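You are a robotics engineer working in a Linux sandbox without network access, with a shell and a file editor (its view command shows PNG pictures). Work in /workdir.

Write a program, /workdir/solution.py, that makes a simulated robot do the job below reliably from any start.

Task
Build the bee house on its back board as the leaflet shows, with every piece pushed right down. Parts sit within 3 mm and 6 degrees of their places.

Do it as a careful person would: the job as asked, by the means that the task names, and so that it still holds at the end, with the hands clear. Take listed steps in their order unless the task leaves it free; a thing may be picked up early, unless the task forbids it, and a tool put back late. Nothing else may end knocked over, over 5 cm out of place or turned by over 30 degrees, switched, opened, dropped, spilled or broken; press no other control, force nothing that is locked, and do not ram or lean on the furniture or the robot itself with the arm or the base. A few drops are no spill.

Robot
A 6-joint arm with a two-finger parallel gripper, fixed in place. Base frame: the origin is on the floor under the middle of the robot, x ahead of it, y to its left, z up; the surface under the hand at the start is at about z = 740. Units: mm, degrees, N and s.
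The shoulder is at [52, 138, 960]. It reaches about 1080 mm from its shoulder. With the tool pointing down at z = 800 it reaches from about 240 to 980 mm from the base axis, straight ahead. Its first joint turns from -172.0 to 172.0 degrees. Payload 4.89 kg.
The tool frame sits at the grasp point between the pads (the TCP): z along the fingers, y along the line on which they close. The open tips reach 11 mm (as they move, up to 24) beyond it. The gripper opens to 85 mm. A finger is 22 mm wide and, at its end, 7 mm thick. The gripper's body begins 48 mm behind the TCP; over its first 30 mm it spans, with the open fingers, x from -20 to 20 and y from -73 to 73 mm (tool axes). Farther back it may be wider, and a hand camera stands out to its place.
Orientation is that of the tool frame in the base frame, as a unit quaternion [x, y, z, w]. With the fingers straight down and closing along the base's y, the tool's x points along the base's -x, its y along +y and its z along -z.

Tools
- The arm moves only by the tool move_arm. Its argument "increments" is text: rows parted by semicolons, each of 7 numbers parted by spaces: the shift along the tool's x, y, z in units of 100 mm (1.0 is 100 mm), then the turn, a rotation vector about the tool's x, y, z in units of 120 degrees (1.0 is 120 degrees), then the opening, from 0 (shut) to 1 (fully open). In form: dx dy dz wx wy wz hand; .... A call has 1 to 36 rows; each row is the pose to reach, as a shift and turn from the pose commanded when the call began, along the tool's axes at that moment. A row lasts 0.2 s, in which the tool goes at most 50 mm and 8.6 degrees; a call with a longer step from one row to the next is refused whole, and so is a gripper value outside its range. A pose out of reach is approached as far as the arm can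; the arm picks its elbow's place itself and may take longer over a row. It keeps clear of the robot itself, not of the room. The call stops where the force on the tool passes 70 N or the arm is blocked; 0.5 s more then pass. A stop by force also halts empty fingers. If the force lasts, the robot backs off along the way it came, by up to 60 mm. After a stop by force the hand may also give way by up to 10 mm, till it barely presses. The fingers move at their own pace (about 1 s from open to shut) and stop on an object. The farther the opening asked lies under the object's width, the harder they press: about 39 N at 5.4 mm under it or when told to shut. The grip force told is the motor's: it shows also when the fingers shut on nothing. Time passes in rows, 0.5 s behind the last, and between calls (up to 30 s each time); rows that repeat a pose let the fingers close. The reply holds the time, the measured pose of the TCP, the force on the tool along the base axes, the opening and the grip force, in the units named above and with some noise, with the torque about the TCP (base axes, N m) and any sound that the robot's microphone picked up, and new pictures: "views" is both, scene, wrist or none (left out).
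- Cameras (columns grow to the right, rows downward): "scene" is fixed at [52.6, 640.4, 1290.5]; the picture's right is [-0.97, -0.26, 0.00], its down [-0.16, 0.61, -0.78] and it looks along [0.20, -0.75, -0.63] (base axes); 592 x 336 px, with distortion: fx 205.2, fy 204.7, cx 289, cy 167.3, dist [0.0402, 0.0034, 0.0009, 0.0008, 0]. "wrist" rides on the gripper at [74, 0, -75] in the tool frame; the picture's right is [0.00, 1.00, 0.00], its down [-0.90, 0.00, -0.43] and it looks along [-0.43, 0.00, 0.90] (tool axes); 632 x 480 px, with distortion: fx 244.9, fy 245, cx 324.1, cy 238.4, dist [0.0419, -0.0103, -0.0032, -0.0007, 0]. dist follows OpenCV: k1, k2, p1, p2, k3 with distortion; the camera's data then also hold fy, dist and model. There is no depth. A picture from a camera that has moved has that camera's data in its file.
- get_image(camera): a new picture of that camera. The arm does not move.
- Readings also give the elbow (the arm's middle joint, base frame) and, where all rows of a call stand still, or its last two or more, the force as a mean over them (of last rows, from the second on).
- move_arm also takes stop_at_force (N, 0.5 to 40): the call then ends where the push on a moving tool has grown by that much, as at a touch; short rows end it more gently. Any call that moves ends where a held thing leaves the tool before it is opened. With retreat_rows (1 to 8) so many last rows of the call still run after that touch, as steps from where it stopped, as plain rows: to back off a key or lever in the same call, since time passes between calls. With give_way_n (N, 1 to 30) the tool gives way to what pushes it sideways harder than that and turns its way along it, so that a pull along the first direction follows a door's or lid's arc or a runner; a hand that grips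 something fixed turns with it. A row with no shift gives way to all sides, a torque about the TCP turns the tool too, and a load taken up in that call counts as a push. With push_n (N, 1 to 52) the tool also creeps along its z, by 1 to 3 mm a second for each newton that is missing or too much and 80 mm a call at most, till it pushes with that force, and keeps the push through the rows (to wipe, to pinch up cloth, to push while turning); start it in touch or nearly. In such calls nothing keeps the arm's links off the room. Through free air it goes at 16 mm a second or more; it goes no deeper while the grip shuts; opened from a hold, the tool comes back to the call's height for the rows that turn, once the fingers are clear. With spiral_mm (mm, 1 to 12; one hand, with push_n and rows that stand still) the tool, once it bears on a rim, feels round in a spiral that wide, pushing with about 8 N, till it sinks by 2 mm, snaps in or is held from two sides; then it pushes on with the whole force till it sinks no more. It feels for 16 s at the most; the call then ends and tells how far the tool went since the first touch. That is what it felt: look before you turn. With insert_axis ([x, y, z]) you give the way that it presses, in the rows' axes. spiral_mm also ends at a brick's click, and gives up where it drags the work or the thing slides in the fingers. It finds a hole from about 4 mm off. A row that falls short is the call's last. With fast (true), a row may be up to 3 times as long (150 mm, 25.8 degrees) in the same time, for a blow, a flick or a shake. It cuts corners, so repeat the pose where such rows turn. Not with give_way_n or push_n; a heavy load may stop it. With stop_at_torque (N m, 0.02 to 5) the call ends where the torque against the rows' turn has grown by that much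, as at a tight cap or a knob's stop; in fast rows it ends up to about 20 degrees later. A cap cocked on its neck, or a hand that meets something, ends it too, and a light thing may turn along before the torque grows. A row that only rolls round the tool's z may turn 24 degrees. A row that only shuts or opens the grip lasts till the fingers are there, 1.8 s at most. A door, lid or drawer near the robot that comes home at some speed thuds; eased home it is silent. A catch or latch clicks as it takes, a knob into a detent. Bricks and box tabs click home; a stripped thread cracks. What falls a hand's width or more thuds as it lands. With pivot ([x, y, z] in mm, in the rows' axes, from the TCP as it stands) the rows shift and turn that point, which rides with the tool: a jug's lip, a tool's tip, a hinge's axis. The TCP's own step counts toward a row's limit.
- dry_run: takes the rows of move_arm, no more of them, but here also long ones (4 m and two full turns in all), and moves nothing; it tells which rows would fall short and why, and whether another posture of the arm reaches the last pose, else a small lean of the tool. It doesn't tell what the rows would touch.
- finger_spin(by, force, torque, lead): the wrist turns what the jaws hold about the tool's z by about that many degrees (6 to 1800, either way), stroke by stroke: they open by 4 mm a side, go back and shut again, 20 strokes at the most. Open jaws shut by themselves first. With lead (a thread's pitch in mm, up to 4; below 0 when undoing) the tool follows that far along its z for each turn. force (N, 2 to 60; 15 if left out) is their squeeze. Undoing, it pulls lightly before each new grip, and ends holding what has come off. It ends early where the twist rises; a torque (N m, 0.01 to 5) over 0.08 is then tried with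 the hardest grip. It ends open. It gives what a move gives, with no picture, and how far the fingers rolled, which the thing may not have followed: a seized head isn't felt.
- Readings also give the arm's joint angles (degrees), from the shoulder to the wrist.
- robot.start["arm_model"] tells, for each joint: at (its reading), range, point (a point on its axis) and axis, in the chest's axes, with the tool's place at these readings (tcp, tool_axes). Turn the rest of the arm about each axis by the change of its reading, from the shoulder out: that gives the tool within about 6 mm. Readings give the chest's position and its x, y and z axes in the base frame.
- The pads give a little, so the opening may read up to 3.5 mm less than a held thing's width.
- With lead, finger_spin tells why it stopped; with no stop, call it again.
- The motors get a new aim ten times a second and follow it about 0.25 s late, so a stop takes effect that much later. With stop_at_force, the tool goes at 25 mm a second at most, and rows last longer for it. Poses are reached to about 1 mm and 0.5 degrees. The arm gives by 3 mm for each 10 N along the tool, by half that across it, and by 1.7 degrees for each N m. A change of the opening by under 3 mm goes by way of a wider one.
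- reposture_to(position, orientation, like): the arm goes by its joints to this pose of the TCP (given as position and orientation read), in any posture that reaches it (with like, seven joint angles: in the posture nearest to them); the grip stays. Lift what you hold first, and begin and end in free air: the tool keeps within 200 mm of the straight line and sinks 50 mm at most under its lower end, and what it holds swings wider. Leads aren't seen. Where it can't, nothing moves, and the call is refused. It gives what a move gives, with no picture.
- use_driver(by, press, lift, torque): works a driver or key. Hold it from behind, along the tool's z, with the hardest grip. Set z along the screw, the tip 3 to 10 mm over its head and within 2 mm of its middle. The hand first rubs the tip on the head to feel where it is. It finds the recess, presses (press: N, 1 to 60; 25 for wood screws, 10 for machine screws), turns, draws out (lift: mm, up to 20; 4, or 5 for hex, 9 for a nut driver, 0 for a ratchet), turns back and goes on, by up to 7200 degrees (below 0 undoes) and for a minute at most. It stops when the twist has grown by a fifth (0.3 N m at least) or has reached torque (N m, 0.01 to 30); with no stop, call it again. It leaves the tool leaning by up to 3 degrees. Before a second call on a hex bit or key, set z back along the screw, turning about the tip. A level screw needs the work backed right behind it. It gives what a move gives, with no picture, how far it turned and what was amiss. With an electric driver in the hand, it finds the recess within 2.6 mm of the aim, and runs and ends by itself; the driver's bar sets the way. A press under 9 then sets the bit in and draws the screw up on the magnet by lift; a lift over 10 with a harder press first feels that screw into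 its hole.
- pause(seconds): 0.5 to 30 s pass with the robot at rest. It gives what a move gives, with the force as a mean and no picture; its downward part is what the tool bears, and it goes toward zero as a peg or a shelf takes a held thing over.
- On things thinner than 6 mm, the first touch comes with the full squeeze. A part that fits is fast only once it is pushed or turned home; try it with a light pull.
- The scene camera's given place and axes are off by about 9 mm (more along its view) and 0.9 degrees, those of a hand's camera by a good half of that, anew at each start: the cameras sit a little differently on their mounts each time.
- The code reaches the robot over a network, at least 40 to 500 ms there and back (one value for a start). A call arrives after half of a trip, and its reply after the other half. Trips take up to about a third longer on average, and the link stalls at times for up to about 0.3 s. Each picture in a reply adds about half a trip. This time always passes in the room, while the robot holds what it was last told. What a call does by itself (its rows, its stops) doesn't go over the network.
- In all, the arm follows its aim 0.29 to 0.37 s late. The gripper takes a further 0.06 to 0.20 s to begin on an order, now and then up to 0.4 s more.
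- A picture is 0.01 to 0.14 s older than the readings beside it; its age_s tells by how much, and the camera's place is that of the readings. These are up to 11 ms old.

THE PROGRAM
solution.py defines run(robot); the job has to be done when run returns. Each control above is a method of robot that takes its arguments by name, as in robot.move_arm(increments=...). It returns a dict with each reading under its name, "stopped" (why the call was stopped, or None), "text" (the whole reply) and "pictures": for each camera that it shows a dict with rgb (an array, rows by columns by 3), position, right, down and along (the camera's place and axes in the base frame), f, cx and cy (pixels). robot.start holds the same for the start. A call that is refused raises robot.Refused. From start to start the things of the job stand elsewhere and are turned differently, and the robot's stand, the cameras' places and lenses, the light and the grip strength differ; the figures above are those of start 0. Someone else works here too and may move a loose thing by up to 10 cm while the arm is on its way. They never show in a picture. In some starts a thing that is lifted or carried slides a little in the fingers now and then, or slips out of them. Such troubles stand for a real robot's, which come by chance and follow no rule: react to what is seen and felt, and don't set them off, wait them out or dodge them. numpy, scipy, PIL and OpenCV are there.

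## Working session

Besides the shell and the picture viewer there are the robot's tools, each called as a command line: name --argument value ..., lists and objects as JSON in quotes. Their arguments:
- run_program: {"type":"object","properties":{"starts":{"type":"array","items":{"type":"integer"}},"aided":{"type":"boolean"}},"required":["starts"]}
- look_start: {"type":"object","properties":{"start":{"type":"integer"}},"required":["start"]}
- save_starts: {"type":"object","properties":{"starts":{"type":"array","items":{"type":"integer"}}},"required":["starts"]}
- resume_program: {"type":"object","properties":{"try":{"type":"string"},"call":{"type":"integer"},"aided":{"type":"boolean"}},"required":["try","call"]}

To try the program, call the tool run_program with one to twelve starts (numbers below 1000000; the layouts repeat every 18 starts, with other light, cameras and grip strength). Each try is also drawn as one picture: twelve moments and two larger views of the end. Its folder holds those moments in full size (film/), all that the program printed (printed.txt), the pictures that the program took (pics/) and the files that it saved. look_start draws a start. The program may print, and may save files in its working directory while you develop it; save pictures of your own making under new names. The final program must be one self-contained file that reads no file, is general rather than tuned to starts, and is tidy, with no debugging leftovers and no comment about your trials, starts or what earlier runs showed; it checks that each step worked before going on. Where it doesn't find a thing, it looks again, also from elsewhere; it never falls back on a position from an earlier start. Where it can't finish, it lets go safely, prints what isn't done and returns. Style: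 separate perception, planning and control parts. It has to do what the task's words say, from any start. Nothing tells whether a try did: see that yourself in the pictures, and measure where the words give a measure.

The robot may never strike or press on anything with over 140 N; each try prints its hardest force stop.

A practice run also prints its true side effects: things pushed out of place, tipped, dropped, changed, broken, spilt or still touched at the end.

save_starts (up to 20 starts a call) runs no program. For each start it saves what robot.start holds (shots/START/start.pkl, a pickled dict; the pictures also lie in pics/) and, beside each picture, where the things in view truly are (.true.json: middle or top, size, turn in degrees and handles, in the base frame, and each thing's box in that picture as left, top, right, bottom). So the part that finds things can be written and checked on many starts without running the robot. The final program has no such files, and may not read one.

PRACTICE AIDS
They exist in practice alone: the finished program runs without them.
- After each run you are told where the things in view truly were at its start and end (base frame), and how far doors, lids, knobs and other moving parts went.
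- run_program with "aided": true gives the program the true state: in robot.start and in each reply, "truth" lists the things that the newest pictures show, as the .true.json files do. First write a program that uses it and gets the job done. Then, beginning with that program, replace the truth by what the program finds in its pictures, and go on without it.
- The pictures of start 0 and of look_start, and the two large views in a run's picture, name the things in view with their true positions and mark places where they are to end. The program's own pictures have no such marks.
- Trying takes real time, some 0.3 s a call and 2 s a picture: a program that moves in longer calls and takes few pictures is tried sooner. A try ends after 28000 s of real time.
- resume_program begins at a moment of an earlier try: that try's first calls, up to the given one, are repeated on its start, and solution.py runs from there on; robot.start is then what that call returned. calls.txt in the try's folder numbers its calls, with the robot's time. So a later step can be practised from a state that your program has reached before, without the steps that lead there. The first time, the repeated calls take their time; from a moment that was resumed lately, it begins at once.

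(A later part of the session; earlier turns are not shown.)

```bash
cd /workdir && ls -la . src dev runs && cat src/00_head.py src/10_kit.py
```

```text
.:
total 40
drwxr-xr-x  8 agent agent 4096 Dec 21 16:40 .
drwxr-xr-x 22 root  root  4096 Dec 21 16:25 ..
drwxr-xr-x  2 agent agent 4096 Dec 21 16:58 dev
drwxr-xr-x  2 agent agent 4096 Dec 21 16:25 pics
drwxr-xr-x 12 agent agent 4096 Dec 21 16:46 runs
drwxr-xr-x 20 agent agent 4096 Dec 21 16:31 shots
-rw-r--r--  1 agent agent 3268 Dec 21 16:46 solution.py
drwxr-xr-x  2 agent agent 4096 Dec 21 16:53 src
drwxr-xr-x  3 agent agent 4096 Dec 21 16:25 start0

dev:
total 3556
drwxr-xr-x 2 agent agent    4096 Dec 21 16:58 .
drwxr-xr-x 8 agent agent    4096 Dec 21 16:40 ..
-rw-r--r-- 1 agent agent 1099860 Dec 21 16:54 a.png
-rw-r--r-- 1 agent agent 1038949 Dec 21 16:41 b.png
-rw-r--r-- 1 agent agent    1852 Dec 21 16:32 base.py
-rw-r--r-- 1 agent agent     174 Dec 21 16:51 build.py
-rw-r--r-- 1 agent agent 1434471 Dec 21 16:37 c.png
-rw-r--r-- 1 agent agent    3803 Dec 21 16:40 ef.py
-rw-r--r-- 1 agent agent    1304 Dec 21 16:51 lib.py
-rw-r--r-- 1 agent agent    1273 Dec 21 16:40 meas1.py
-rw-r--r-- 1 agent agent    2284 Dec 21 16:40 meas2.py
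-rw-r--r-- 1 agent agent    3180 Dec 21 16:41 meas3.py
-rw-r--r-- 1 agent agent     770 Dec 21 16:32 mont.py
-rw-r--r-- 1 agent agent     636 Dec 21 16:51 t1.py
-rw-r--r-- 1 agent agent     940 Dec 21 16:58 t2.py
-rw-r--r-- 1 agent agent     701 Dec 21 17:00 t3.py
-rw-r--r-- 1 agent agent    1055 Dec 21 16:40 x.pkl
-rw-r--r-- 1 agent agent    1950 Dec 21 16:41 x2.pkl

runs:
total 48
drwxr-xr-x 12 agent agent 4096 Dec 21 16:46 .
drwxr-xr-x  8 agent agent 4096 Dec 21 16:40 ..
drwxr-xr-x  3 agent agent 4096 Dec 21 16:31 002_start1
drwxr-xr-x  4 agent agent 4096 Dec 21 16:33 003_start0
drwxr-xr-x  4 agent agent 4096 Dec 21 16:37 004_start0
drwxr-xr-x  4 agent agent 4096 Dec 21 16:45 005_start18
drwxr-xr-x  4 agent agent 4096 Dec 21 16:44 005_start19
drwxr-xr-x  4 agent agent 4096 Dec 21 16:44 005_start21
drwxr-xr-x  4 agent agent 4096 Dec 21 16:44 005_start23
drwxr-xr-x  4 agent agent 4096 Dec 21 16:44 005_start24
drwxr-xr-x  4 agent agent 4096 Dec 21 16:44 005_start26
drwxr-xr-x  4 agent agent 4096 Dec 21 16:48 006_start24

src:
total 48
drwxr-xr-x 2 agent agent  4096 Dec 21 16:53 .
drwxr-xr-x 8 agent agent  4096 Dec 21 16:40 ..
-rw-r--r-- 1 agent agent  3916 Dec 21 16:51 00_head.py
-rw-r--r-- 1 agent agent  8392 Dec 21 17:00 10_kit.py
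-rw-r--r-- 1 agent agent 13280 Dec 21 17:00 20_vision.py
-rw-r--r-- 1 agent agent  7789 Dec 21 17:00 30_find.py
"""Builds the bee house on its back board, step by step as the leaflet shows.

Parts of the program:
  kit         the shapes of the pieces and their places in the house
  perception  wrist pictures, edge fitting, camera calibration, finding things
  planning    reach, clearance of the hand, grasps, free places on the table
  control     arm motions
  job         the leaflet's steps, each with its check and its recovery

Lengths are in mm, angles in degrees, forces in N. A pose is a 4 x 4 matrix.
"""
import itertools

import cv2
import numpy as np
from scipy import ndimage
from scipy.spatial.transform import Rotation

UP = np.array([0.0, 0.0, 1.0])


# ======================================================================================
# Geometry
# ======================================================================================

def unit(v):
    return v / (np.linalg.norm(v, axis=-1, keepdims=True) + 1e-12)


def wrap(angle, period=360.0):
    return (angle + period / 2) % period - period / 2


def turn(axis, angle):
    return Rotation.from_rotvec(np.asarray(axis, float) * angle, degrees=True).as_matrix()


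def pose(rotation=None, position=(0, 0, 0)):
    result = np.eye(4)
    if rotation is not None:
        result[:3, :3] = rotation
    result[:3, 3] = position
    return result


def flat_pose(x, y, z, yaw=0.0):
    return pose(turn(UP, yaw), (x, y, z))


def inverse(frame):
    return pose(frame[:3, :3].T, -frame[:3, :3].T @ frame[:3, 3])


def apply(frame, points):
    return np.asarray(points, float) @ frame[:3, :3].T + frame[:3, 3]


def shifted(frame, offset):
    return pose(frame[:3, :3], frame[:3, 3] + offset)


def yaw_of(frame):
    return np.degrees(np.arctan2(frame[1, 0], frame[0, 0]))


def angle_between(a, b):
    return np.degrees(np.arccos(np.clip(np.dot(unit(a), unit(b)), -1, 1)))


def rotation_vector(rotation):
    return Rotation.from_matrix(rotation).as_rotvec(degrees=True)


def rectangle(length, width, x=0.0, y=0.0):
    return np.array([(-1, -1), (1, -1), (1, 1), (-1, 1)]) * (length / 2, width / 2) + (x, y)


def ring(radius, count, x=0.0, y=0.0):
    angles = np.arange(count) * 2 * np.pi / count
    return np.c_[x + radius * np.cos(angles), y + radius * np.sin(angles)]


class Solid:
    """A convex body, as the planes that bound it, and a ball that holds it."""

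    def __init__(self, normals, offsets, centre, radius):
        self.normals, self.offsets, self.centre, self.radius = normals, offsets, centre, radius

    @classmethod
    def prism(cls, outline, bottom, top):
        sides = np.roll(outline, -1, axis=0) - outline
        normals = unit(np.c_[sides[:, 1], -sides[:, 0]])
        middle = outline.mean(axis=0)
        radius = np.hypot(np.linalg.norm(outline - middle, axis=1).max(), (top - bottom) / 2)
        return cls(np.vstack([np.c_[normals, np.zeros(len(normals))], UP, -UP]),
                   np.r_[(normals * outline).sum(axis=1), top, -bottom],
                   np.r_[middle, (bottom + top) / 2], radius)

    def moved(self, frame):
        normals = self.normals @ frame[:3, :3].T
        return Solid(normals, self.offsets + normals @ frame[:3, 3], apply(frame, self.centre), self.radius)

    def distance(self, points):
        """A lower bound of each point's distance; negative inside."""
        return (points @ self.normals.T - self.offsets).max(axis=-1)

    def hides(self, points, eye, margin):
        """Tells for each point whether the solid, grown by margin, lies between it and the eye."""
        outside = points @ self.normals.T - self.offsets - margin
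        rate = (eye - points) @ self.normals.T
        with np.errstate(divide="ignore", invalid="ignore"):
            crossing = -outside / rate
        enters = np.where(rate < 0, crossing, 0).max(axis=1)
        leaves = np.where(rate > 0, crossing, 1).min(axis=1)
        return np.maximum(enters, 0) < np.minimum(leaves, 1)


# ======================================================================================
# The kit
# ======================================================================================

PEG_HEIGHT = 22.0
BACK_THICKNESS = 18.0
SOCKET = (0.0, 168.0)
BLOCK_MIDDLE = 47.5
PLAIN, HOLE, ROUGH = range(3)       # kinds of edges: any step, dark inside, dark and ragged inside
TUBE_HOLES = [(-28, 12.5), (0, 12.5), (28, 12.5), (-42, -12.5), (-14, -12.5), (14, -12.5), (42, -12.5)]


class Shape:
    """A kind of piece. Its origin is in the middle of its foot, and z is up when it stands."""

    def __init__(self, name, length, width, height, symmetry):
        self.name, self.length, self.width, self.height = name, length, width, height
        self.symmetry = symmetry        # the turn about z that leaves it the same; 0 for any
        self.solids, self.holes = [], []
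        self.rods, self.ball = [], None     # round surfaces, whose outline depends on the view
        self.points, self.tangents = np.zeros((0, 3)), np.zeros((0, 3))
        self.kinds, self.weights = np.zeros(0, int), np.zeros(0)

    def add_edge(self, points, tangents, weight, kind=PLAIN):
        self.points = np.vstack([self.points, points])
        self.tangents = np.vstack([self.tangents, np.broadcast_to(tangents, points.shape)])
        self.weights = np.r_[self.weights, np.full(len(points), weight)]
        self.kinds = np.r_[self.kinds, np.full(len(points), kind)]

    def add_line(self, start, end, weight, spacing=7.0):
        start, end = np.array(start, float), np.array(end, float)
        count = max(3, int(np.linalg.norm(end - start) / spacing))
        steps = np.arange(1, count + 1)[:, None] / (count + 1)
        self.add_edge(start + steps * (end - start), unit(end - start), weight)

    def add_circle(self, x, y, z, radius, weight, kind=PLAIN):
        spokes = ring(1.0, int(np.clip(2 * radius, 8, 24)))
        flat = np.zeros(len(spokes))
        self.add_edge(np.c_[(x, y) + radius * spokes, flat + z], np.c_[-spokes[:, 1], spokes[:, 0], flat],
                      weight, kind)

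    def add_prism(self, outline, top):
        self.solids.append(Solid.prism(outline, 0, top))
        for a, b in zip(outline, np.roll(outline, -1, axis=0)):
            self.add_line((*a, top), (*b, top), 1.0)
            self.add_line((*a, 0), (*b, 0), 0.4, spacing=12)
            self.add_line((*a, 0), (*a, top), 0.6, spacing=12)
        return self

    def add_cylinder(self, radius, bottom, top, x=0.0, y=0.0, weight=1.0):
        self.solids.append(Solid.prism(ring(radius, 12, x, y), bottom, top))
        self.rods.append((x, y, radius, bottom, top, 0.7 * weight))
        self.add_circle(x, y, top, radius, weight)
        self.add_circle(x, y, bottom, radius, 0.4 * weight)
        return self

    def add_holes(self, places, radius, through=True, top=None):
        for x, y in places:
            self.holes.append((x, y, radius))
            self.add_circle(x, y, top or self.height, radius, 1.5, kind=HOLE)
            if through:
                self.add_circle(x, y, 0, radius, 1.5, kind=HOLE)
        return self

    def edges(self, eye):
        """Points on the edges seen from eye (own frame), with tangents, weights and kinds."""
        points, tangents, weights = [self.points], [self.tangents], [self.weights]
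        for x, y, radius, bottom, top, weight in self.rods:
            away = eye[:2] - (x, y)
            if np.linalg.norm(away) > 3 * radius:
                spread = np.arccos(radius / np.linalg.norm(away))
                count = max(2, int((top - bottom) / 8))
                heights = np.linspace(bottom, top, count + 2)[1:-1]
                for angle in np.arctan2(away[1], away[0]) + np.array([-spread, spread]):
                    foot = (x + radius * np.cos(angle), y + radius * np.sin(angle))
                    points.append(np.c_[np.tile(foot, (count, 1)), heights])
                    tangents.append(np.tile(UP, (count, 1)))
                    weights.append(np.full(count, weight))
        kinds = np.r_[self.kinds, np.full(sum(map(len, points[1:])), PLAIN)]
        if self.ball:
            centre, radii = self.ball
            away = (eye - centre) / radii
            far = np.linalg.norm(away)
            first = unit(np.cross(away, (0.3, 0.9, 0.1)))
            axes = np.array([first, np.cross(away / far, first)])
            spokes = ring(1.0, 40)
            points.append(centre + radii * (away / far ** 2 + np.sqrt(max(1 - far ** -2, 0)) * spokes @ axes))
            tangents.append(unit(radii * (np.c_[-spokes[:, 1], spokes[:, 0]] @ axes)))
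            weights.append(np.ones(len(spokes)))
            kinds = np.r_[kinds, np.full(len(spokes), ROUGH)]
        return np.vstack(points), np.vstack(tangents), np.concatenate(weights), kinds


def make_board(name, length, hole_offset):
    board = Shape(name, length, 16, 55, 180).add_prism(rectangle(length, 16), 55)
    return board.add_holes([(-hole_offset, 0), (hole_offset, 0)], 4.5)


def make_cone():
    cone = Shape("pine cone", 35, 35, 51, 0)
    cone.solids.append(Solid.prism(ring(10.5, 12), 0, 12))
    cone.rods.append((0, 0, 10.5, 0, 9, 1.0))
    cone.add_circle(0, 0, 0, 10.5, 1.0)
    cone.ball = (np.array([0, 0, 28.0]), np.array([17.0, 17.0, 23.0]))
    cone.solids += [Solid.prism(ring(radius, 12), 28 - half, 28 + half)
                    for radius, half in ((16.5, 6), (13.5, 14), (8, 20))]
    return cone


def make_back_board():
    """Its origin is under the middle of the house's lower edge, and y points at the ridge."""
    back = Shape("back board", 156, 230, BACK_THICKNESS, 360)
    back.add_prism(np.array([(-78, 0), (78, 0), (78, 152), (0, 230), (-78, 152)], float), BACK_THICKNESS)
    back.add_holes([SOCKET], 13.3, through=False)
    pairs = [(55, 8), (70, 36), (70, 106), (50, 63.5), (44, 87), (30, 121), (71.07, 147.6), (32.88, 185.8)]
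    for x, y in [(side * x, y) for x, y in pairs for side in (-1, 1)] + [(0, 218.7)]:
        back.add_cylinder(3.7, BACK_THICKNESS, BACK_THICKNESS + PEG_HEIGHT - 0.6, x, y, weight=0.5)
    return back


BACK = make_back_board()
BLOCK = (Shape("nesting block", 120, 58, 28, 360).add_prism(rectangle(120, 58), 28)
         .add_holes(TUBE_HOLES, 10.05, through=False).add_holes([(-50, 16), (50, 16)], 4.5))
TUBE = Shape("bamboo tube", 17.6, 17.6, 49, 0).add_cylinder(8.8, 0, 49).add_holes([(0, 0)], 5.1)
LOG = (Shape("drilled log", 42, 42, 50, 60).add_cylinder(21, 0, 50)
       .add_holes([(0, 0)], 4.2).add_holes(ring(12.8, 6), 2.3, through=False))
CONE = make_cone()
FLOOR = make_board("floor board", 156, 55)
SHELF = make_board("shelf board", 122, 44)
SIDE = make_board("side board", 108, 35)
ROOF = make_board("roof board", 130, 27)
RIDGE = Shape("ridge post", 16, 16, 55, 90).add_prism(rectangle(16, 16), 55).add_holes([(0, 0)], 4.5)
BOARDS = (FLOOR, SHELF, SIDE, ROOF)
KIT = {BACK: 1, BLOCK: 1, TUBE: 7, LOG: 2, CONE: 1, FLOOR: 1, SHELF: 1, SIDE: 2, ROOF: 2, RIDGE: 1}


class Body:
    """A thing of some shape at some pose in the base frame."""

    def __init__(self, shape, frame):
        self.shape, self.frame = shape, frame
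        self.quality = 0.0      # the share of its edges that the last fit found in the pictures

    @property
    def middle(self):
        return apply(self.frame, (0, 115 if self.shape is BACK else 0, self.shape.height / 2))

    def solids(self):
        return [solid.moved(self.frame) for solid in self.shape.solids]


# The hand, in the tool frame.

FULL_GAP = 85.0


def finger_tip(gap):
    """How far the finger tips reach beyond the tool's origin at this opening."""
    return 24.3 - 13.3 * (gap / FULL_GAP) ** 2.4


def hand_solids(gap):
    """Finger pads, finger backs, links, palm and camera."""
    tip, half = finger_tip(gap), gap / 2
    solids = []
    for side in (-1, 1):
        for width, inner, outer, near, far in ((22, half, half + 7.5, tip - 38, tip),
                                               (16, half + 6, half + 14, tip - 38, tip - 13),
                                               (28, half + 3, half + 22, tip - 52, tip - 32),
                                               (36, 0, max(half + 31, 55), -80, tip - 46)):
            solids.append(Solid.prism(rectangle(width, outer - inner, 0, side * (inner + outer) / 2), near, far))
    solids.append(Solid.prism(rectangle(76, 90), -170, -60))
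    return solids
```

```bash
cd /workdir && cat src/20_vision.py src/30_find.py
```

```text
# ======================================================================================
# Perception: pictures and edge fitting
# ======================================================================================

class Mount:
    """What has to be added to the wrist camera's given pose to get its true one."""

    def __init__(self):
        self.correction = np.eye(4)


class View:
    """One wrist picture with the poses of camera and tool."""

    def __init__(self, reply, tool, mount):
        picture = reply["pictures"]["wrist"]
        self.rgb = np.asarray(picture["rgb"])[:, :, :3]
        self.smooth = cv2.GaussianBlur(self.rgb.astype(np.float32), (0, 0), 0.6)
        axes = Rotation.from_matrix(np.c_[picture["right"], picture["down"], picture["along"]]).as_matrix()
        self.given = pose(axes, picture["position"])
        self.focus = np.array([picture["f"], picture.get("fy", picture["f"])])
        self.centre = np.array([picture["cx"], picture["cy"]])
        self.distortion = np.asarray(picture.get("dist", np.zeros(5)), float)
        self.tool, self.gap, self.mount = tool, reply["finger_gap"], mount
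        self.hand = [solid.moved(tool) for solid in hand_solids(self.gap)]
        self._slopes = {}

    @property
    def camera(self):
        return self.given @ self.mount.correction

    @property
    def eye(self):
        return self.camera[:3, 3]

    def pixels(self, local):
        """Pixels of points given in the camera's frame; far outside for what it cannot see."""
        depth = np.maximum(local[..., 2], 1e-3)
        x, y = local[..., 0] / depth, local[..., 1] / depth
        square = x * x + y * y
        k1, k2, p1, p2, k3 = self.distortion
        gain = 1 + square * (k1 + square * (k2 + square * k3))
        bent = np.stack([x * gain + 2 * p1 * x * y + p2 * (square + 2 * x * x),
                         y * gain + 2 * p2 * x * y + p1 * (square + 2 * y * y)], axis=-1)
        return np.where((square < 2.8)[..., None], bent * self.focus + self.centre, -1e4)

    def project(self, points):
        return self.pixels(apply(inverse(self.camera), points))

    def inside(self, pixels, border=6):
        rows, columns = self.rgb.shape[:2]
        return ((pixels >= border) & (pixels < (columns - border, rows - border))).all(axis=-1)

    def sees(self, points, solids=(), hand_margin=1.5):
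        """Tells which points are in the picture and not behind the hand or one of the solids."""
        seen = self.inside(self.project(points))
        if not seen.any():
            return seen
        eye, middle = self.eye, points.mean(axis=0)
        spread = np.linalg.norm(points - middle, axis=1).max()
        for group, margin in ((self.hand, hand_margin), (solids, -0.5)):
            for solid in group:
                along = np.clip(np.dot(solid.centre - middle, eye - middle) / np.sum((eye - middle) ** 2), 0, 1)
                if np.linalg.norm(middle + along * (eye - middle) - solid.centre) < solid.radius + spread + 3:
                    seen &= ~solid.hides(points, eye, margin)
        return seen

    def sample(self, image, pixels, method=cv2.INTER_LINEAR):
        pixels = np.asarray(pixels, np.float32)
        grid = pixels.reshape(-1, pixels.shape[-2], 2)
        values = cv2.remap(image, grid[..., 0], grid[..., 1], method, borderMode=cv2.BORDER_REPLICATE)
        return values.reshape(pixels.shape[:-1] + image.shape[2:])

    def edge_strength(self, pixels, normals, blur):
        """How clearly (0 to 1) the picture shows an edge at these pixels, across these normals."""
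        if blur not in self._slopes:
            image = cv2.GaussianBlur(np.log(self.smooth + 25), (0, 0), blur)
            self._slopes[blur] = [cv2.Sobel(image, cv2.CV_32F, *way, scale=blur / 8) for way in ((1, 0), (0, 1))]
        right, down = (self.sample(slope, pixels) for slope in self._slopes[blur])
        across = np.linalg.norm(right * normals[..., :1] + down * normals[..., 1:], axis=-1)
        along = np.linalg.norm(right * normals[..., 1:] - down * normals[..., :1], axis=-1)
        across = np.maximum(across - along, 0)
        return across / (across + 0.08)

    def find_edges(self, pixels, normals, kinds, reach):
        """Offsets along the normals to the nearest clear edge, and that edge's contrast."""
        steps = np.arange(-reach - 1.5, reach + 1.51, 0.5)
        line = pixels[:, None] + steps[None, :, None] * normals[:, None]
        aside = np.c_[-normals[:, 1], normals[:, 0]][:, None]
        profile = sum(self.sample(self.smooth, line + k * aside, cv2.INTER_CUBIC) for k in (-0.8, 0, 0.8)) / 3
        rough = kinds == ROUGH
        if rough.any():
            wide = sum(self.sample(self.smooth, line[rough] + k * aside[rough]) for k in range(-3, 4)) / 7
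            blue = np.minimum.accumulate(wide[:, ::-1, 2:], axis=1)[:, ::-1]
            profile[rough] = np.maximum(blue, 0.45 * blue[:, -1:])
        change = profile[:, 2:] - profile[:, :-2]
        slope = np.linalg.norm(change, axis=2)
        before, here, after = slope[:, :-2], slope[:, 1:-1], slope[:, 2:]
        contrast = here / (profile[:, 2:-2].mean(axis=2) + 25)
        is_peak = (here >= after) & (here > before) & ((kinds[:, None] == PLAIN) | (change[:, 1:-1].sum(axis=2) > 0))
        steps = steps[2:-2]
        merit = is_peak * contrast / (contrast + 0.12) * np.exp(-0.5 * (steps / (0.7 * reach)) ** 2)
        best = (np.arange(len(pixels)), merit.argmax(axis=1))
        bend = np.minimum(before[best] - 2 * here[best] + after[best], -1e-6)
        offsets = steps[best[1]] + np.clip(0.25 * (before[best] - after[best]) / bend, -0.5, 0.5)
        return offsets, np.where(merit[best] > 0, contrast[best], 0)


def image_normals(view, points, tangents):
    """Pixels of edge points and the edges' normals there; those of a hole point out of it."""
    pixels = view.project(points)
    ahead = unit(view.project(points + 0.1 * tangents) - pixels)
    return pixels, np.stack([-ahead[..., 1], ahead[..., 0]], axis=-1)


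def visible_edges(view, body, solids):
    """The edge points of a body that a view should show, in the base frame."""
    points, tangents, weights, kinds = body.shape.edges(apply(inverse(body.frame), view.eye))
    tangents = np.where(((kinds == HOLE) & (points[:, 2] == 0))[:, None], -tangents, tangents)
    points, tangents = apply(body.frame, points), tangents @ body.frame[:3, :3].T
    sight = unit(points - view.eye)
    keep = view.sees(points, solids) & (np.abs((sight * tangents).sum(axis=1)) < 0.96)
    keep &= (kinds != HOLE) | (np.abs(sight @ body.frame[:3, 2]) > 0.3)
    return points[keep], tangents[keep], weights[keep], kinds[keep]


class Edges:
    """Where a view shows a body's edges, against where its pose says that they are."""

    LEAST_CONTRAST = 0.035

    def __init__(self, view, body, solids, reach):
        points, tangents, self.weights, kinds = visible_edges(view, body, solids)
        self.count = len(points)
        if not self.count:
            return
        pixels, normals = image_normals(view, points, tangents)
        self.offsets, contrast = view.find_edges(pixels, normals, kinds, reach)
        self.trust = self.weights * (contrast > self.LEAST_CONTRAST) * contrast / (contrast + 0.08)
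        camera = view.camera
        local = apply(inverse(camera), points)
        slack = 0.9 + (kinds == ROUGH) * 0.8 * view.focus[0] / local[:, 2]
        self.found = (contrast > self.LEAST_CONTRAST) & (np.abs(self.offsets) < slack)
        scaled = normals * view.focus
        pull = np.c_[scaled, -(scaled * local[:, :2]).sum(axis=1) / local[:, 2]] / local[:, 2:]
        push = pull @ camera[:3, :3].T
        # Pixels of offset for each mm and degree by which the body or the camera moves.
        self.by_body = np.c_[push, np.radians(np.cross(points - body.middle, push))]
        self.by_camera = -np.c_[pull, np.radians(np.cross(local, pull))]


def move_by(frame, pivot, change):
    """The pose after a shift (change[:3]) and a turn (change[3:]) about the pivot."""
    return pose(turn(change[3:], 1), pivot + change[:3]) @ pose(None, -pivot) @ frame


ON_TABLE = np.diag([30.0, 30, 0, 0, 0, 30])
ANY_HEIGHT = np.diag([30.0, 30, 5, 0, 0, 30])
ANY_POSE = np.diag([10.0, 10, 5, 5, 5, 10])


def fit(views, bodies, others=(), freedom=ON_TABLE, reaches=(5, 3, 2, 2), calibrate=False):
    """Moves the bodies till their edges match the views, and rates the match.

    The columns of freedom are the motions that a body may make, each as large as is likely.
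    With calibrate, the camera's mount and the height of the table are fitted as well.
    """
    fixed = [solid for other in others if other not in bodies for solid in other.solids()]
    size = freedom.shape[1]
    shared = size * len(bodies)
    moved = np.zeros(shared + 7)
    shared_freedom = np.array([8.0, 8, 8, 1, 1, 1, 8]) * calibrate
    for reach in reaches:
        solids = fixed + [solid for body in bodies for solid in body.solids()]
        blocks = []
        for index, body in enumerate(bodies):
            found = total = 0.0
            for edges in (Edges(view, body, solids, reach) for view in views):
                if edges.count:
                    columns = np.r_[index * size + np.arange(size), shared + np.arange(7)]
                    slopes = np.c_[edges.by_body @ freedom,
                                   np.c_[edges.by_camera, edges.by_body[:, 2]] * shared_freedom]
                    blocks.append((columns, slopes, edges.offsets, edges.trust))
                    found += edges.weights @ edges.found
                    total += edges.weights.sum()
            body.quality = found / max(total, 12)
        step = np.zeros(len(moved))
        for scale in (reach / 2, reach / 3, reach / 4, reach / 5):
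            normal, pull = np.eye(len(moved)), -moved
            for columns, slopes, offsets, trust in blocks:
                weighted = slopes.T * 2 * trust / (1 + ((offsets - slopes @ step[columns]) / scale) ** 2)
                normal[np.ix_(columns, columns)] += weighted @ slopes
                pull[columns] += weighted @ offsets
            step = np.linalg.solve(normal, pull)
        moved += step
        common = step[shared:] * shared_freedom
        for index, body in enumerate(bodies):
            change = freedom @ step[index * size:(index + 1) * size] + (0, 0, common[6], 0, 0, 0)
            body.frame = move_by(body.frame, body.middle, change)
        if calibrate:
            mount = views[0].mount
            mount.correction = mount.correction @ pose(turn(common[3:6], 1), common[:3])


def best_poses(views, shape, frames, others=(), blur=1.5):
    """Rates many poses of a shape at once, by the edges that the views show there."""
    frames = np.asarray(frames)
    solids = [solid for other in others for solid in other.solids()]
    sums, counts = np.zeros(len(frames)), np.zeros(len(frames))
    _, groups = np.unique(np.round(frames[:, :3, :3].reshape(-1, 9), 3), axis=0, return_inverse=True)
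    for group in range(groups.max() + 1):
        members = np.flatnonzero(groups.ravel() == group)
        body = Body(shape, pose(frames[members[0], :3, :3], frames[members, :3, 3].mean(axis=0)))
        shifts = frames[members, :3, 3] - body.frame[:3, 3]
        for view in views:
            points, tangents, weights, _ = visible_edges(view, body, solids + body.solids()[:4])
            if len(points):
                _, normals = image_normals(view, points, tangents)
                sums[members] += view.edge_strength(view.project(points + shifts[:, None]), normals, blur) @ weights
                counts[members] += weights.sum()
    return sums / np.maximum(counts, 12)


def calibrate_on_fingers(views):
    """A first estimate of the camera's place, from where the open fingers are in its pictures."""
    view = views[0]
    still = np.median([each.smooth.mean(axis=2) for each in views], axis=0).astype(np.float32)
    pads = Shape("finger pads", 0, 0, 0, 0)
    inner, outer = view.gap / 2, view.gap / 2 + 7.3
    for side in (-1, 1):
        corners = [(11, outer, -4), (11, outer, 7.3), (11, inner, 7.3), (7, inner, 10.5),
                   (-7, inner, 10.5), (-11, inner, 6), (-11, inner, -26)]
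        for index in (0, 1, 3, 5):
            start, end = (np.array(corner) * (1, side, 1) for corner in corners[index:index + 2][::side])
            pads.add_line(start, end, 1.0, spacing=1.2 if index == 1 else 3)
    to_camera = inverse(view.given) @ view.tool
    points, tangents = apply(to_camera, pads.points), pads.tangents @ to_camera[:3, :3].T
    best = np.zeros(3)
    for span, step, blur in ((np.array([16, 16, 32]), 2.0, 2.0), (np.full(3, 3), 0.5, 1.0)):
        shifts = best + np.stack(np.meshgrid(*(np.arange(-s, s + 0.01, step) for s in span)), -1).reshape(-1, 3)
        pixels = view.pixels(points - shifts[:, None])
        ahead = unit(view.pixels(points + 0.1 * tangents - shifts[:, None]) - pixels)
        across = blur * np.stack([-ahead[..., 1], ahead[..., 0]], axis=-1)
        image = np.log(cv2.GaussianBlur(still, (0, 0), blur) + 25)
        rise = view.sample(image, pixels + across) - view.sample(image, pixels - across)
        best = shifts[rise.mean(axis=1).argmax()]
    view.mount.correction = pose(None, best)


# ======================================================================================
# Perception: finding things
# ======================================================================================

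GOOD_MATCH = 0.62


class Patch:
    """A part of the table as a grid, onto which views are mapped at a chosen height."""

    TILE = 6

    def __init__(self, low, high, step=1.25):
        self.low, self.step = np.array(low[:2], float), step
        self.tiles = self.cells(np.ceil((np.array(high[:2]) - self.low) / (step * self.TILE)), self.TILE)
        self.grid = self.cells(np.array(self.tiles.shape[1::-1]) * self.TILE, 1)

    @classmethod
    def around(cls, middle, span, step=1.25):
        return cls(middle[:2] - span, middle[:2] + span, step)

    def cells(self, counts, size):
        axes = [low + self.step * (size * np.arange(count) + (size - 1) / 2) for low, count in zip(self.low, counts)]
        return np.stack(np.meshgrid(*axes), axis=-1)

    def maps(self, views, height):
        """For each view: the window that it covers, its colours there, and how well it sees each cell."""
        points = np.dstack([self.tiles, np.full(self.tiles.shape[:2], height)])
        for view in views:
            away = np.linalg.norm(points - view.eye, axis=2)
            steep = (view.eye[2] - height) / away
            seen = steep > 0.45
            if seen.any():
                seen[seen] = view.sees(points[seen], hand_margin=4)
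            seen = ndimage.binary_erosion(seen, border_value=1)
            if seen.any():
                tiles = ndimage.find_objects(seen.astype(int))[0]
                window = tuple(slice(s.start * self.TILE, s.stop * self.TILE) for s in tiles)
                worth, pixels = (cv2.resize(values.astype(np.float32), None, fx=self.TILE, fy=self.TILE)
                                 for values in ((seen * steep * (300 / away) ** 2)[tiles], view.project(points[tiles])))
                yield window, view.sample(view.smooth, pixels), worth

    def blend(self, views, height, rate):
        """The mean over the views of what rate makes of their colours."""
        sums, weights = np.zeros((2,) + self.grid.shape[:2], np.float32)
        for window, colours, worth in self.maps(views, height):
            sums[window] += worth * rate(colours)
            weights[window] += worth
        return sums / np.maximum(weights, 0.25)

    def peaks(self, image, least, apart):
        """Places of the image's peaks, the highest first."""
        is_peak = (image == ndimage.maximum_filter(image, int(apart / self.step) | 1)) & (image > least)
        return self.grid[is_peak][np.argsort(-image[is_peak])]

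    def read(self, image, places):
        cells = (np.asarray(places)[..., :2] - self.low) / self.step
        return ndimage.map_coordinates(image, [cells[..., 1], cells[..., 0]], order=1)


def spot_map(patch, views, height, radius, rim):
    """Rates each cell (0 to 1) as the middle of a dark spot with a lighter rim at this height."""
    def rate(colours):
        light = np.log(np.maximum(np.maximum(colours[..., 0], colours[..., 1]), colours[..., 2]) + 25)
        middle = cv2.GaussianBlur(light, (0, 0), 0.35 * radius / patch.step)
        around = np.min([np.roll(light, np.round(offset).astype(int), (0, 1))
                         for offset in ring(rim / patch.step, 12)], axis=0)
        depth = np.maximum(around - middle, 0)
        return depth / (depth + 0.2)
    return patch.blend(views, height, rate)


def views_of(views, body, count=5):
    """The views that show most of a body, from nearest."""
    points = apply(body.frame, body.shape.points[::3]) + UP
    worth = np.array([view.sees(points).mean() / np.sum((view.eye - body.middle) ** 2) for view in views])
    return [views[index] for index in np.argsort(-worth)[:count] if worth[index] > 0]


def overlap(body, others):
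    """Tells whether a body cuts into one of the others."""
    def reaches_into(first, second):
        points = first.middle + 0.8 * (apply(first.frame, first.shape.points) - first.middle)
        points = np.vstack([points, (points + first.middle) / 2])
        return any((solid.distance(points) < -1).any() for solid in second.solids())
    near = [other for other in others if other is not body and np.linalg.norm(other.middle - body.middle) < 220]
    return any(reaches_into(body, other) or reaches_into(other, body) for other in near)


def dark_spots(shape):
    """The marks by which a standing piece is found: their places, height, radius and rim."""
    if shape is CONE:
        return np.zeros((1, 2)), (28, 15, 24)
    holes = np.array(shape.holes)[:7]
    if shape in (BACK, BLOCK):
        return holes[:, :2], (shape.height, holes[0, 2], holes[0, 2] + 3.3)
    return holes[:, :2], (49.5 if shape in (TUBE, LOG) else 55, 4.5, 7)


def standing_guesses(patch, spots, shape, table):
    """Poses at which a piece might stand, the likeliest first."""
    marks, _ = dark_spots(shape)
    lifts = (0, 4) if shape is TUBE else (0,)       # a tube may stand in its rack
    yaws = np.arange(0, shape.symmetry or 1, 3.0 if shape in (BACK, RIDGE, LOG) else 1.0)
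    turns = np.array([turn(UP, yaw) for yaw in yaws])
    offsets = np.einsum("nij,kj->nki", turns[:, :2, :2], marks)
    guesses = []
    for peak in patch.peaks(spots, 0.12, 9)[:120]:
        origins = peak - offsets[:, 0]
        depths = patch.read(spots, origins[:, None] + offsets)
        merit = np.sort(depths, axis=1)[:, :max(1, len(marks) // 2)].mean(axis=1)
        if len(marks) == 1:
            chosen = range(len(yaws))
        else:
            chosen = np.flatnonzero((merit == ndimage.maximum_filter1d(merit, 9)) & (merit > 0.08))
        frames = [pose(turns[k], (*origins[k], table + lift)) for k in chosen for lift in lifts]
        if frames:
            guesses.append((merit.max(), frames))
    guesses.sort(key=lambda guess: -guess[0])
    return [frames for _, frames in guesses]


def find_standing(views, patch, table, wanted, known=(), least=GOOD_MATCH):
    """Finds up to wanted[shape] standing pieces of each shape that are not among the known."""
    found, maps = [], {}
    for shape in sorted(wanted, key=lambda shape: -shape.length):
        key = dark_spots(shape)[1]
        if key not in maps:
            maps[key] = spot_map(patch, views, table + key[0], *key[1:])
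        others = list(known) + found
        matches, misses = [], 0
        for frames in standing_guesses(patch, maps[key], shape, table):
            sure = [body for body in matches if body.quality > least + 0.13]
            if misses >= (2 if len(sure) >= wanted[shape] else 14):
                break
            frames = [frame for frame in frames if shape is BACK or not overlap(Body(shape, frame), others + sure)]
            near = views_of(views, Body(shape, frames[0]), 3) if frames else []
            if len(near) < 2:
                continue
            body = Body(shape, frames[best_poses(near, shape, frames, others, blur=2.0).argmax()])
            fit(views_of(views, body), [body], others, reaches=(8, 6, 4, 3) if shape is CONE else (4, 3, 2))
            misses += body.quality < least + 0.13
            if body.quality > least:
                matches.append(body)
            if DEBUG: print('   ', shape.name, body.frame[:3, 3], round(yaw_of(body.frame)), round(body.quality, 2))
        found += best_apart(matches, others, wanted[shape])
    return found


def best_apart(bodies, others, count):
    """The best matches that cut neither into each other nor into the others."""
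    chosen = []
    for body in sorted(bodies, key=lambda body: -body.quality):
        if len(chosen) < count and not overlap(body, list(others) + chosen):
            chosen.append(body)
    return chosen

DEBUG = False
```

```bash
cd /workdir && cat dev/lib.py dev/base.py dev/t2.py dev/build.py dev/mont.py
```

```text
import glob,pickle,sys,time
sys.path.insert(0,'/workdir/dev')
for _f in sorted(glob.glob('/workdir/src/*.py')): exec(compile(open(_f).read(),_f,'exec'))
from mont import mont
np.set_printoptions(precision=2,suppress=True,linewidth=200)
def toolof(r): return pose(Rotation.from_quat(r['orientation']).as_matrix(),r['position'])
def load(path):
    L=pickle.load(open(glob.glob(path+'/log.pkl')[0],'rb'));m=Mount()
    return L,[View(r,toolof(r),m) for r in L[1:] if 'wrist' in r['pictures']],m
def draw(view,bodies,others=(),s=2,crop=None):
    im=cv2.resize(np.ascontiguousarray(view.rgb[:,:,::-1]),None,fx=s,fy=s,interpolation=cv2.INTER_CUBIC)
    S=[x for b in list(bodies)+list(others) for x in b.solids()]
    for b in bodies:
        P=visible_edges(view,b,S)[0]
        for q in view.project(P): cv2.circle(im,tuple(int(v) for v in np.round((q+.5)*s-.5)),1,(0,255,0) if b.quality>0.5 else (0,0,255),-1)
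    if crop: im=im[crop[2]*s:crop[3]*s,crop[0]*s:crop[1]*s]
    return im
SH={'bee house back board':BACK,**{s.name:s for s in KIT}}
def truth_bodies(T):
    out=[]
    for t in T:
        if t['name'] not in SH: continue
        s=SH[t['name']];f=flat_pose(*t['centre'][:2],t['foot_top_z'][0],t['yaw'])
        if s is BACK: f=f@flat_pose(0,-115,0)
        out.append(Body(s,f))
    return out
import pickle, json
import numpy as np
from scipy.spatial.transform import Rotation as Rot

def down(yaw, pitch=0.0):
    """tool pointing down; yaw 0 = start orientation; pitch>0 leans the fingers forward"""
    return Rot.from_euler('z', yaw, degrees=True).as_matrix() @ Rot.from_euler('y', -pitch, degrees=True).as_matrix() @ np.diag([-1., 1., -1.])

class Arm:
    def __init__(s, robot):
        s.r = robot; s.last = robot.start
        s.p = np.array(robot.start['position'], float); s.R = Rot.from_quat(robot.start['orientation']).as_matrix()
        s.open = 1.0; s.log = []
    def note(s, rep):
        s.last = rep
        s.log.append({k: v for k, v in rep.items()})
        return rep
    def meas(s):
        return np.array(s.last['position'], float), Rot.from_quat(s.last['orientation']).as_matrix()
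    def go(s, p, R=None, hand=None, views='none', step=45., hold=0, **kw):
        p = np.array(p, float); R = s.R if R is None else R
        if hand is not None: s.open = hand
        while True:
            d = s.R.T @ (p - s.p); w = Rot.from_matrix(s.R.T @ R).as_rotvec()
            n = max(1, int(np.ceil(max(np.linalg.norm(d) / step, np.degrees(np.linalg.norm(w)) / 8.))))
            m = min(n, 36 - hold)
            rows = [np.r_[d * k / n / 100, np.degrees(w) * k / n / 120, s.open] for k in range(1, m + 1)]
            if m == n: rows += [rows[-1]] * hold
            rep = s.note(s.r.move_arm(increments='; '.join(' '.join(f'{v:.5f}' for v in r) for r in rows), views=views if m == n else 'none', **kw))
            if rep['stopped']:
                print('STOP', rep['stopped']); s.p, s.R = s.meas(); return rep
            s.p = s.p + s.R @ d * m / n; s.R = s.R @ Rot.from_rotvec(w * m / n).as_matrix()
            if m == n: return rep
    def save(s):
        pickle.dump([s.r.start] + s.log, open('log.pkl', 'wb'))
exec(open('dev/lib.py').read())
for s in map(int,sys.argv[1:]):
    L,V,m=load(f'runs/005_start{s}')
    calibrate_on_fingers(V[:14])
    P=Patch((280,-700),(1080,850))
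    t=time.time();DEBUG=False
    B=find_standing(V[:14],P,740,{BACK:1,BLOCK:1},least=0.3);t1=time.time()
    print(s,[(b.shape.name,round(b.quality,2)) for b in B])
    fit(V,B,reaches=(6,4,3,2,2),calibrate=True);t2=time.time()
    table=B[0].frame[2,3];DEBUG=len(sys.argv)==2
    B+=find_standing(V,P,table,{k:n for k,n in KIT.items() if k not in(BACK,BLOCK)},B);t3=time.time()
    print('  ',m.correction[:3,3],rotation_vector(m.correction[:3,:3]),table,len(B),'t',round(t1-t),round(t2-t1),round(t3-t2))
    print('  ',[(b.shape.name[:5],float(round(b.quality,2))) for b in B])
    for T in truth_bodies(L[0]['truth']):
        d=min([np.linalg.norm(b.middle-T.middle) for b in B if b.shape is T.shape]+[99])
        if d>1.5: print('   MISS',T.shape.name,T.middle,d)
import glob,sys
open('/workdir/solution.py','w').write(''.join(open(f).read() for f in sorted(glob.glob('/workdir/src/*.py')))+''.join(open(f).read() for f in sys.argv[1:]))
import sys,cv2,numpy as np
def mont(files,cols,out,scale=1.0,labels=None):
    ims=[cv2.imread(f) if isinstance(f,str) else f for f in files]
    ims=[cv2.resize(i,None,fx=scale,fy=scale,interpolation=cv2.INTER_CUBIC if scale>1 else cv2.INTER_AREA) for i in ims]
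    h=max(i.shape[0] for i in ims);w=max(i.shape[1] for i in ims)
    rows=(len(ims)+cols-1)//cols
    M=np.zeros((rows*h,cols*w,3),np.uint8)
    for k,i in enumerate(ims):
        i=i.copy()
        if labels: cv2.putText(i,str(labels[k]),(3,16),0,0.55,(0,255,255),2)
        M[k//cols*h:k//cols*h+i.shape[0],k%cols*w:k%cols*w+i.shape[1]]=i
    cv2.imwrite(out,M)
if __name__=='__main__':
    mont(sys.argv[4:],int(sys.argv[2]),sys.argv[1],float(sys.argv[3]),[f.split('/')[-1][:12] for f in sys.argv[4:]])
```

```bash
cd /workdir && sed -i 's/np.array(\[17.0, 17.0, 23.0\])/np.array([17.5, 17.5, 23.0])/' src/10_kit.py && (python3 dev/t2.py 18 19 21 & python3 dev/t2.py 23 24 26; wait)
```

```text
18 [('back board', np.float64(0.67)), ('nesting block', np.float64(0.68))]
   [5.38 3.26 4.54] [ 0.15 -0.36 -0.38] 740.3204734294947 18 t 7 1 9
   [('back ', 0.92), ('nesti', 0.97), ('floor', 0.93), ('roof ', 0.96), ('roof ', 0.95), ('shelf', 0.97), ('side ', 0.97), ('side ', 0.95), ('drill', 0.99), ('drill', 0.98), ('pine ', 0.82), ('bambo', 0.94), ('bambo', 0.92), ('bambo', 0.91), ('bambo', 0.9), ('bambo', 0.85), ('bambo', 0.83), ('bambo', 0.83)]
   MISS ridge post [979.  393.  767.5] 99
19 [('back board', np.float64(0.53)), ('nesting block', np.float64(0.31))]
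   [ 1.76 -3.81 -1.29] [ 0.17  0.5  -0.76] 739.9042782596814 18 t 8 1 7
   [('back ', 0.92), ('nesti', 0.73), ('floor', 0.96), ('roof ', 0.97), ('roof ', 0.93), ('shelf', 0.96), ('side ', 0.96), ('side ', 0.95), ('drill', 0.99), ('drill', 0.98), ('bambo', 0.92), ('bambo', 0.92), ('bambo', 0.92), ('bambo', 0.9), ('bambo', 0.9), ('bambo', 0.9), ('bambo', 0.87), ('ridge', 0.79)]
   MISS nesting block [617.  -5. 754.] 28.983514262449255
21 [('back board', np.float64(0.81)), ('nesting block', np.float64(0.76))]
   [3.02 1.17 3.07] [-0.15 -0.12 -0.2 ] 740.5569417510627 19 t 12 2 10
   [('back ', 0.9), ('nesti', 0.95), ('floor', 0.94), ('roof ', 0.96), ('roof ', 0.82), ('shelf', 0.95), ('side ', 0.94), ('side ', 0.87), ('drill', 0.99), ('drill', 0.96), ('pine ', 0.85), ('bambo', 0.97), ('bambo', 0.95), ('bambo', 0.93), ('bambo', 0.93), ('bambo', 0.88), ('bambo', 0.88), ('bambo', 0.83), ('ridge', 0.86)]
23 [('back board', np.float64(0.66)), ('nesting block', np.float64(0.77))]
   [-4.06  3.55 10.55] [-0.39 -0.5   0.08] 740.504650631861 19 t 18 1 6
   [('back ', 0.91), ('nesti', 0.97), ('floor', 0.96), ('roof ', 0.98), ('roof ', 0.97), ('shelf', 0.99), ('side ', 0.99), ('side ', 0.99), ('drill', 0.99), ('drill', 0.98), ('pine ', 0.82), ('bambo', 0.96), ('bambo', 0.96), ('bambo', 0.9), ('bambo', 0.9), ('bambo', 0.89), ('bambo', 0.87), ('bambo', 0.83), ('ridge', 0.92)]
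24 [('back board', np.float64(0.56)), ('nesting block', np.float64(0.52))]
   [-1.1  -1.22  3.13] [ 0.13 -0.41 -0.51] 740.1496493893711 19 t 21 2 11
   [('back ', 0.89), ('nesti', 0.97), ('floor', 0.96), ('roof ', 0.95), ('roof ', 0.92), ('shelf', 0.87), ('side ', 0.97), ('side ', 0.96), ('drill', 0.97), ('drill', 0.9), ('pine ', 0.85), ('bambo', 0.89), ('bambo', 0.86), ('bambo', 0.84), ('bambo', 0.81), ('bambo', 0.79), ('bambo', 0.74), ('bambo', 0.74), ('ridge', 0.86)]
26 [('back board', np.float64(0.8)), ('nesting block', np.float64(0.93))]
   [-0.54 -3.48  1.97] [-0.37 -0.11 -0.05] 740.3429628527615 18 t 13 2 9
   [('back ', 0.91), ('nesti', 0.95), ('floor', 0.92), ('roof ', 0.95), ('roof ', 0.94), ('shelf', 0.92), ('side ', 0.95), ('side ', 0.94), ('drill', 0.98), ('drill', 0.98), ('pine ', 0.84), ('bambo', 0.96), ('bambo', 0.96), ('bambo', 0.95), ('bambo', 0.92), ('bambo', 0.87), ('bambo', 0.84), ('ridge', 0.89)]
   MISS bamboo tube [773.  120.  768.5] 99
```

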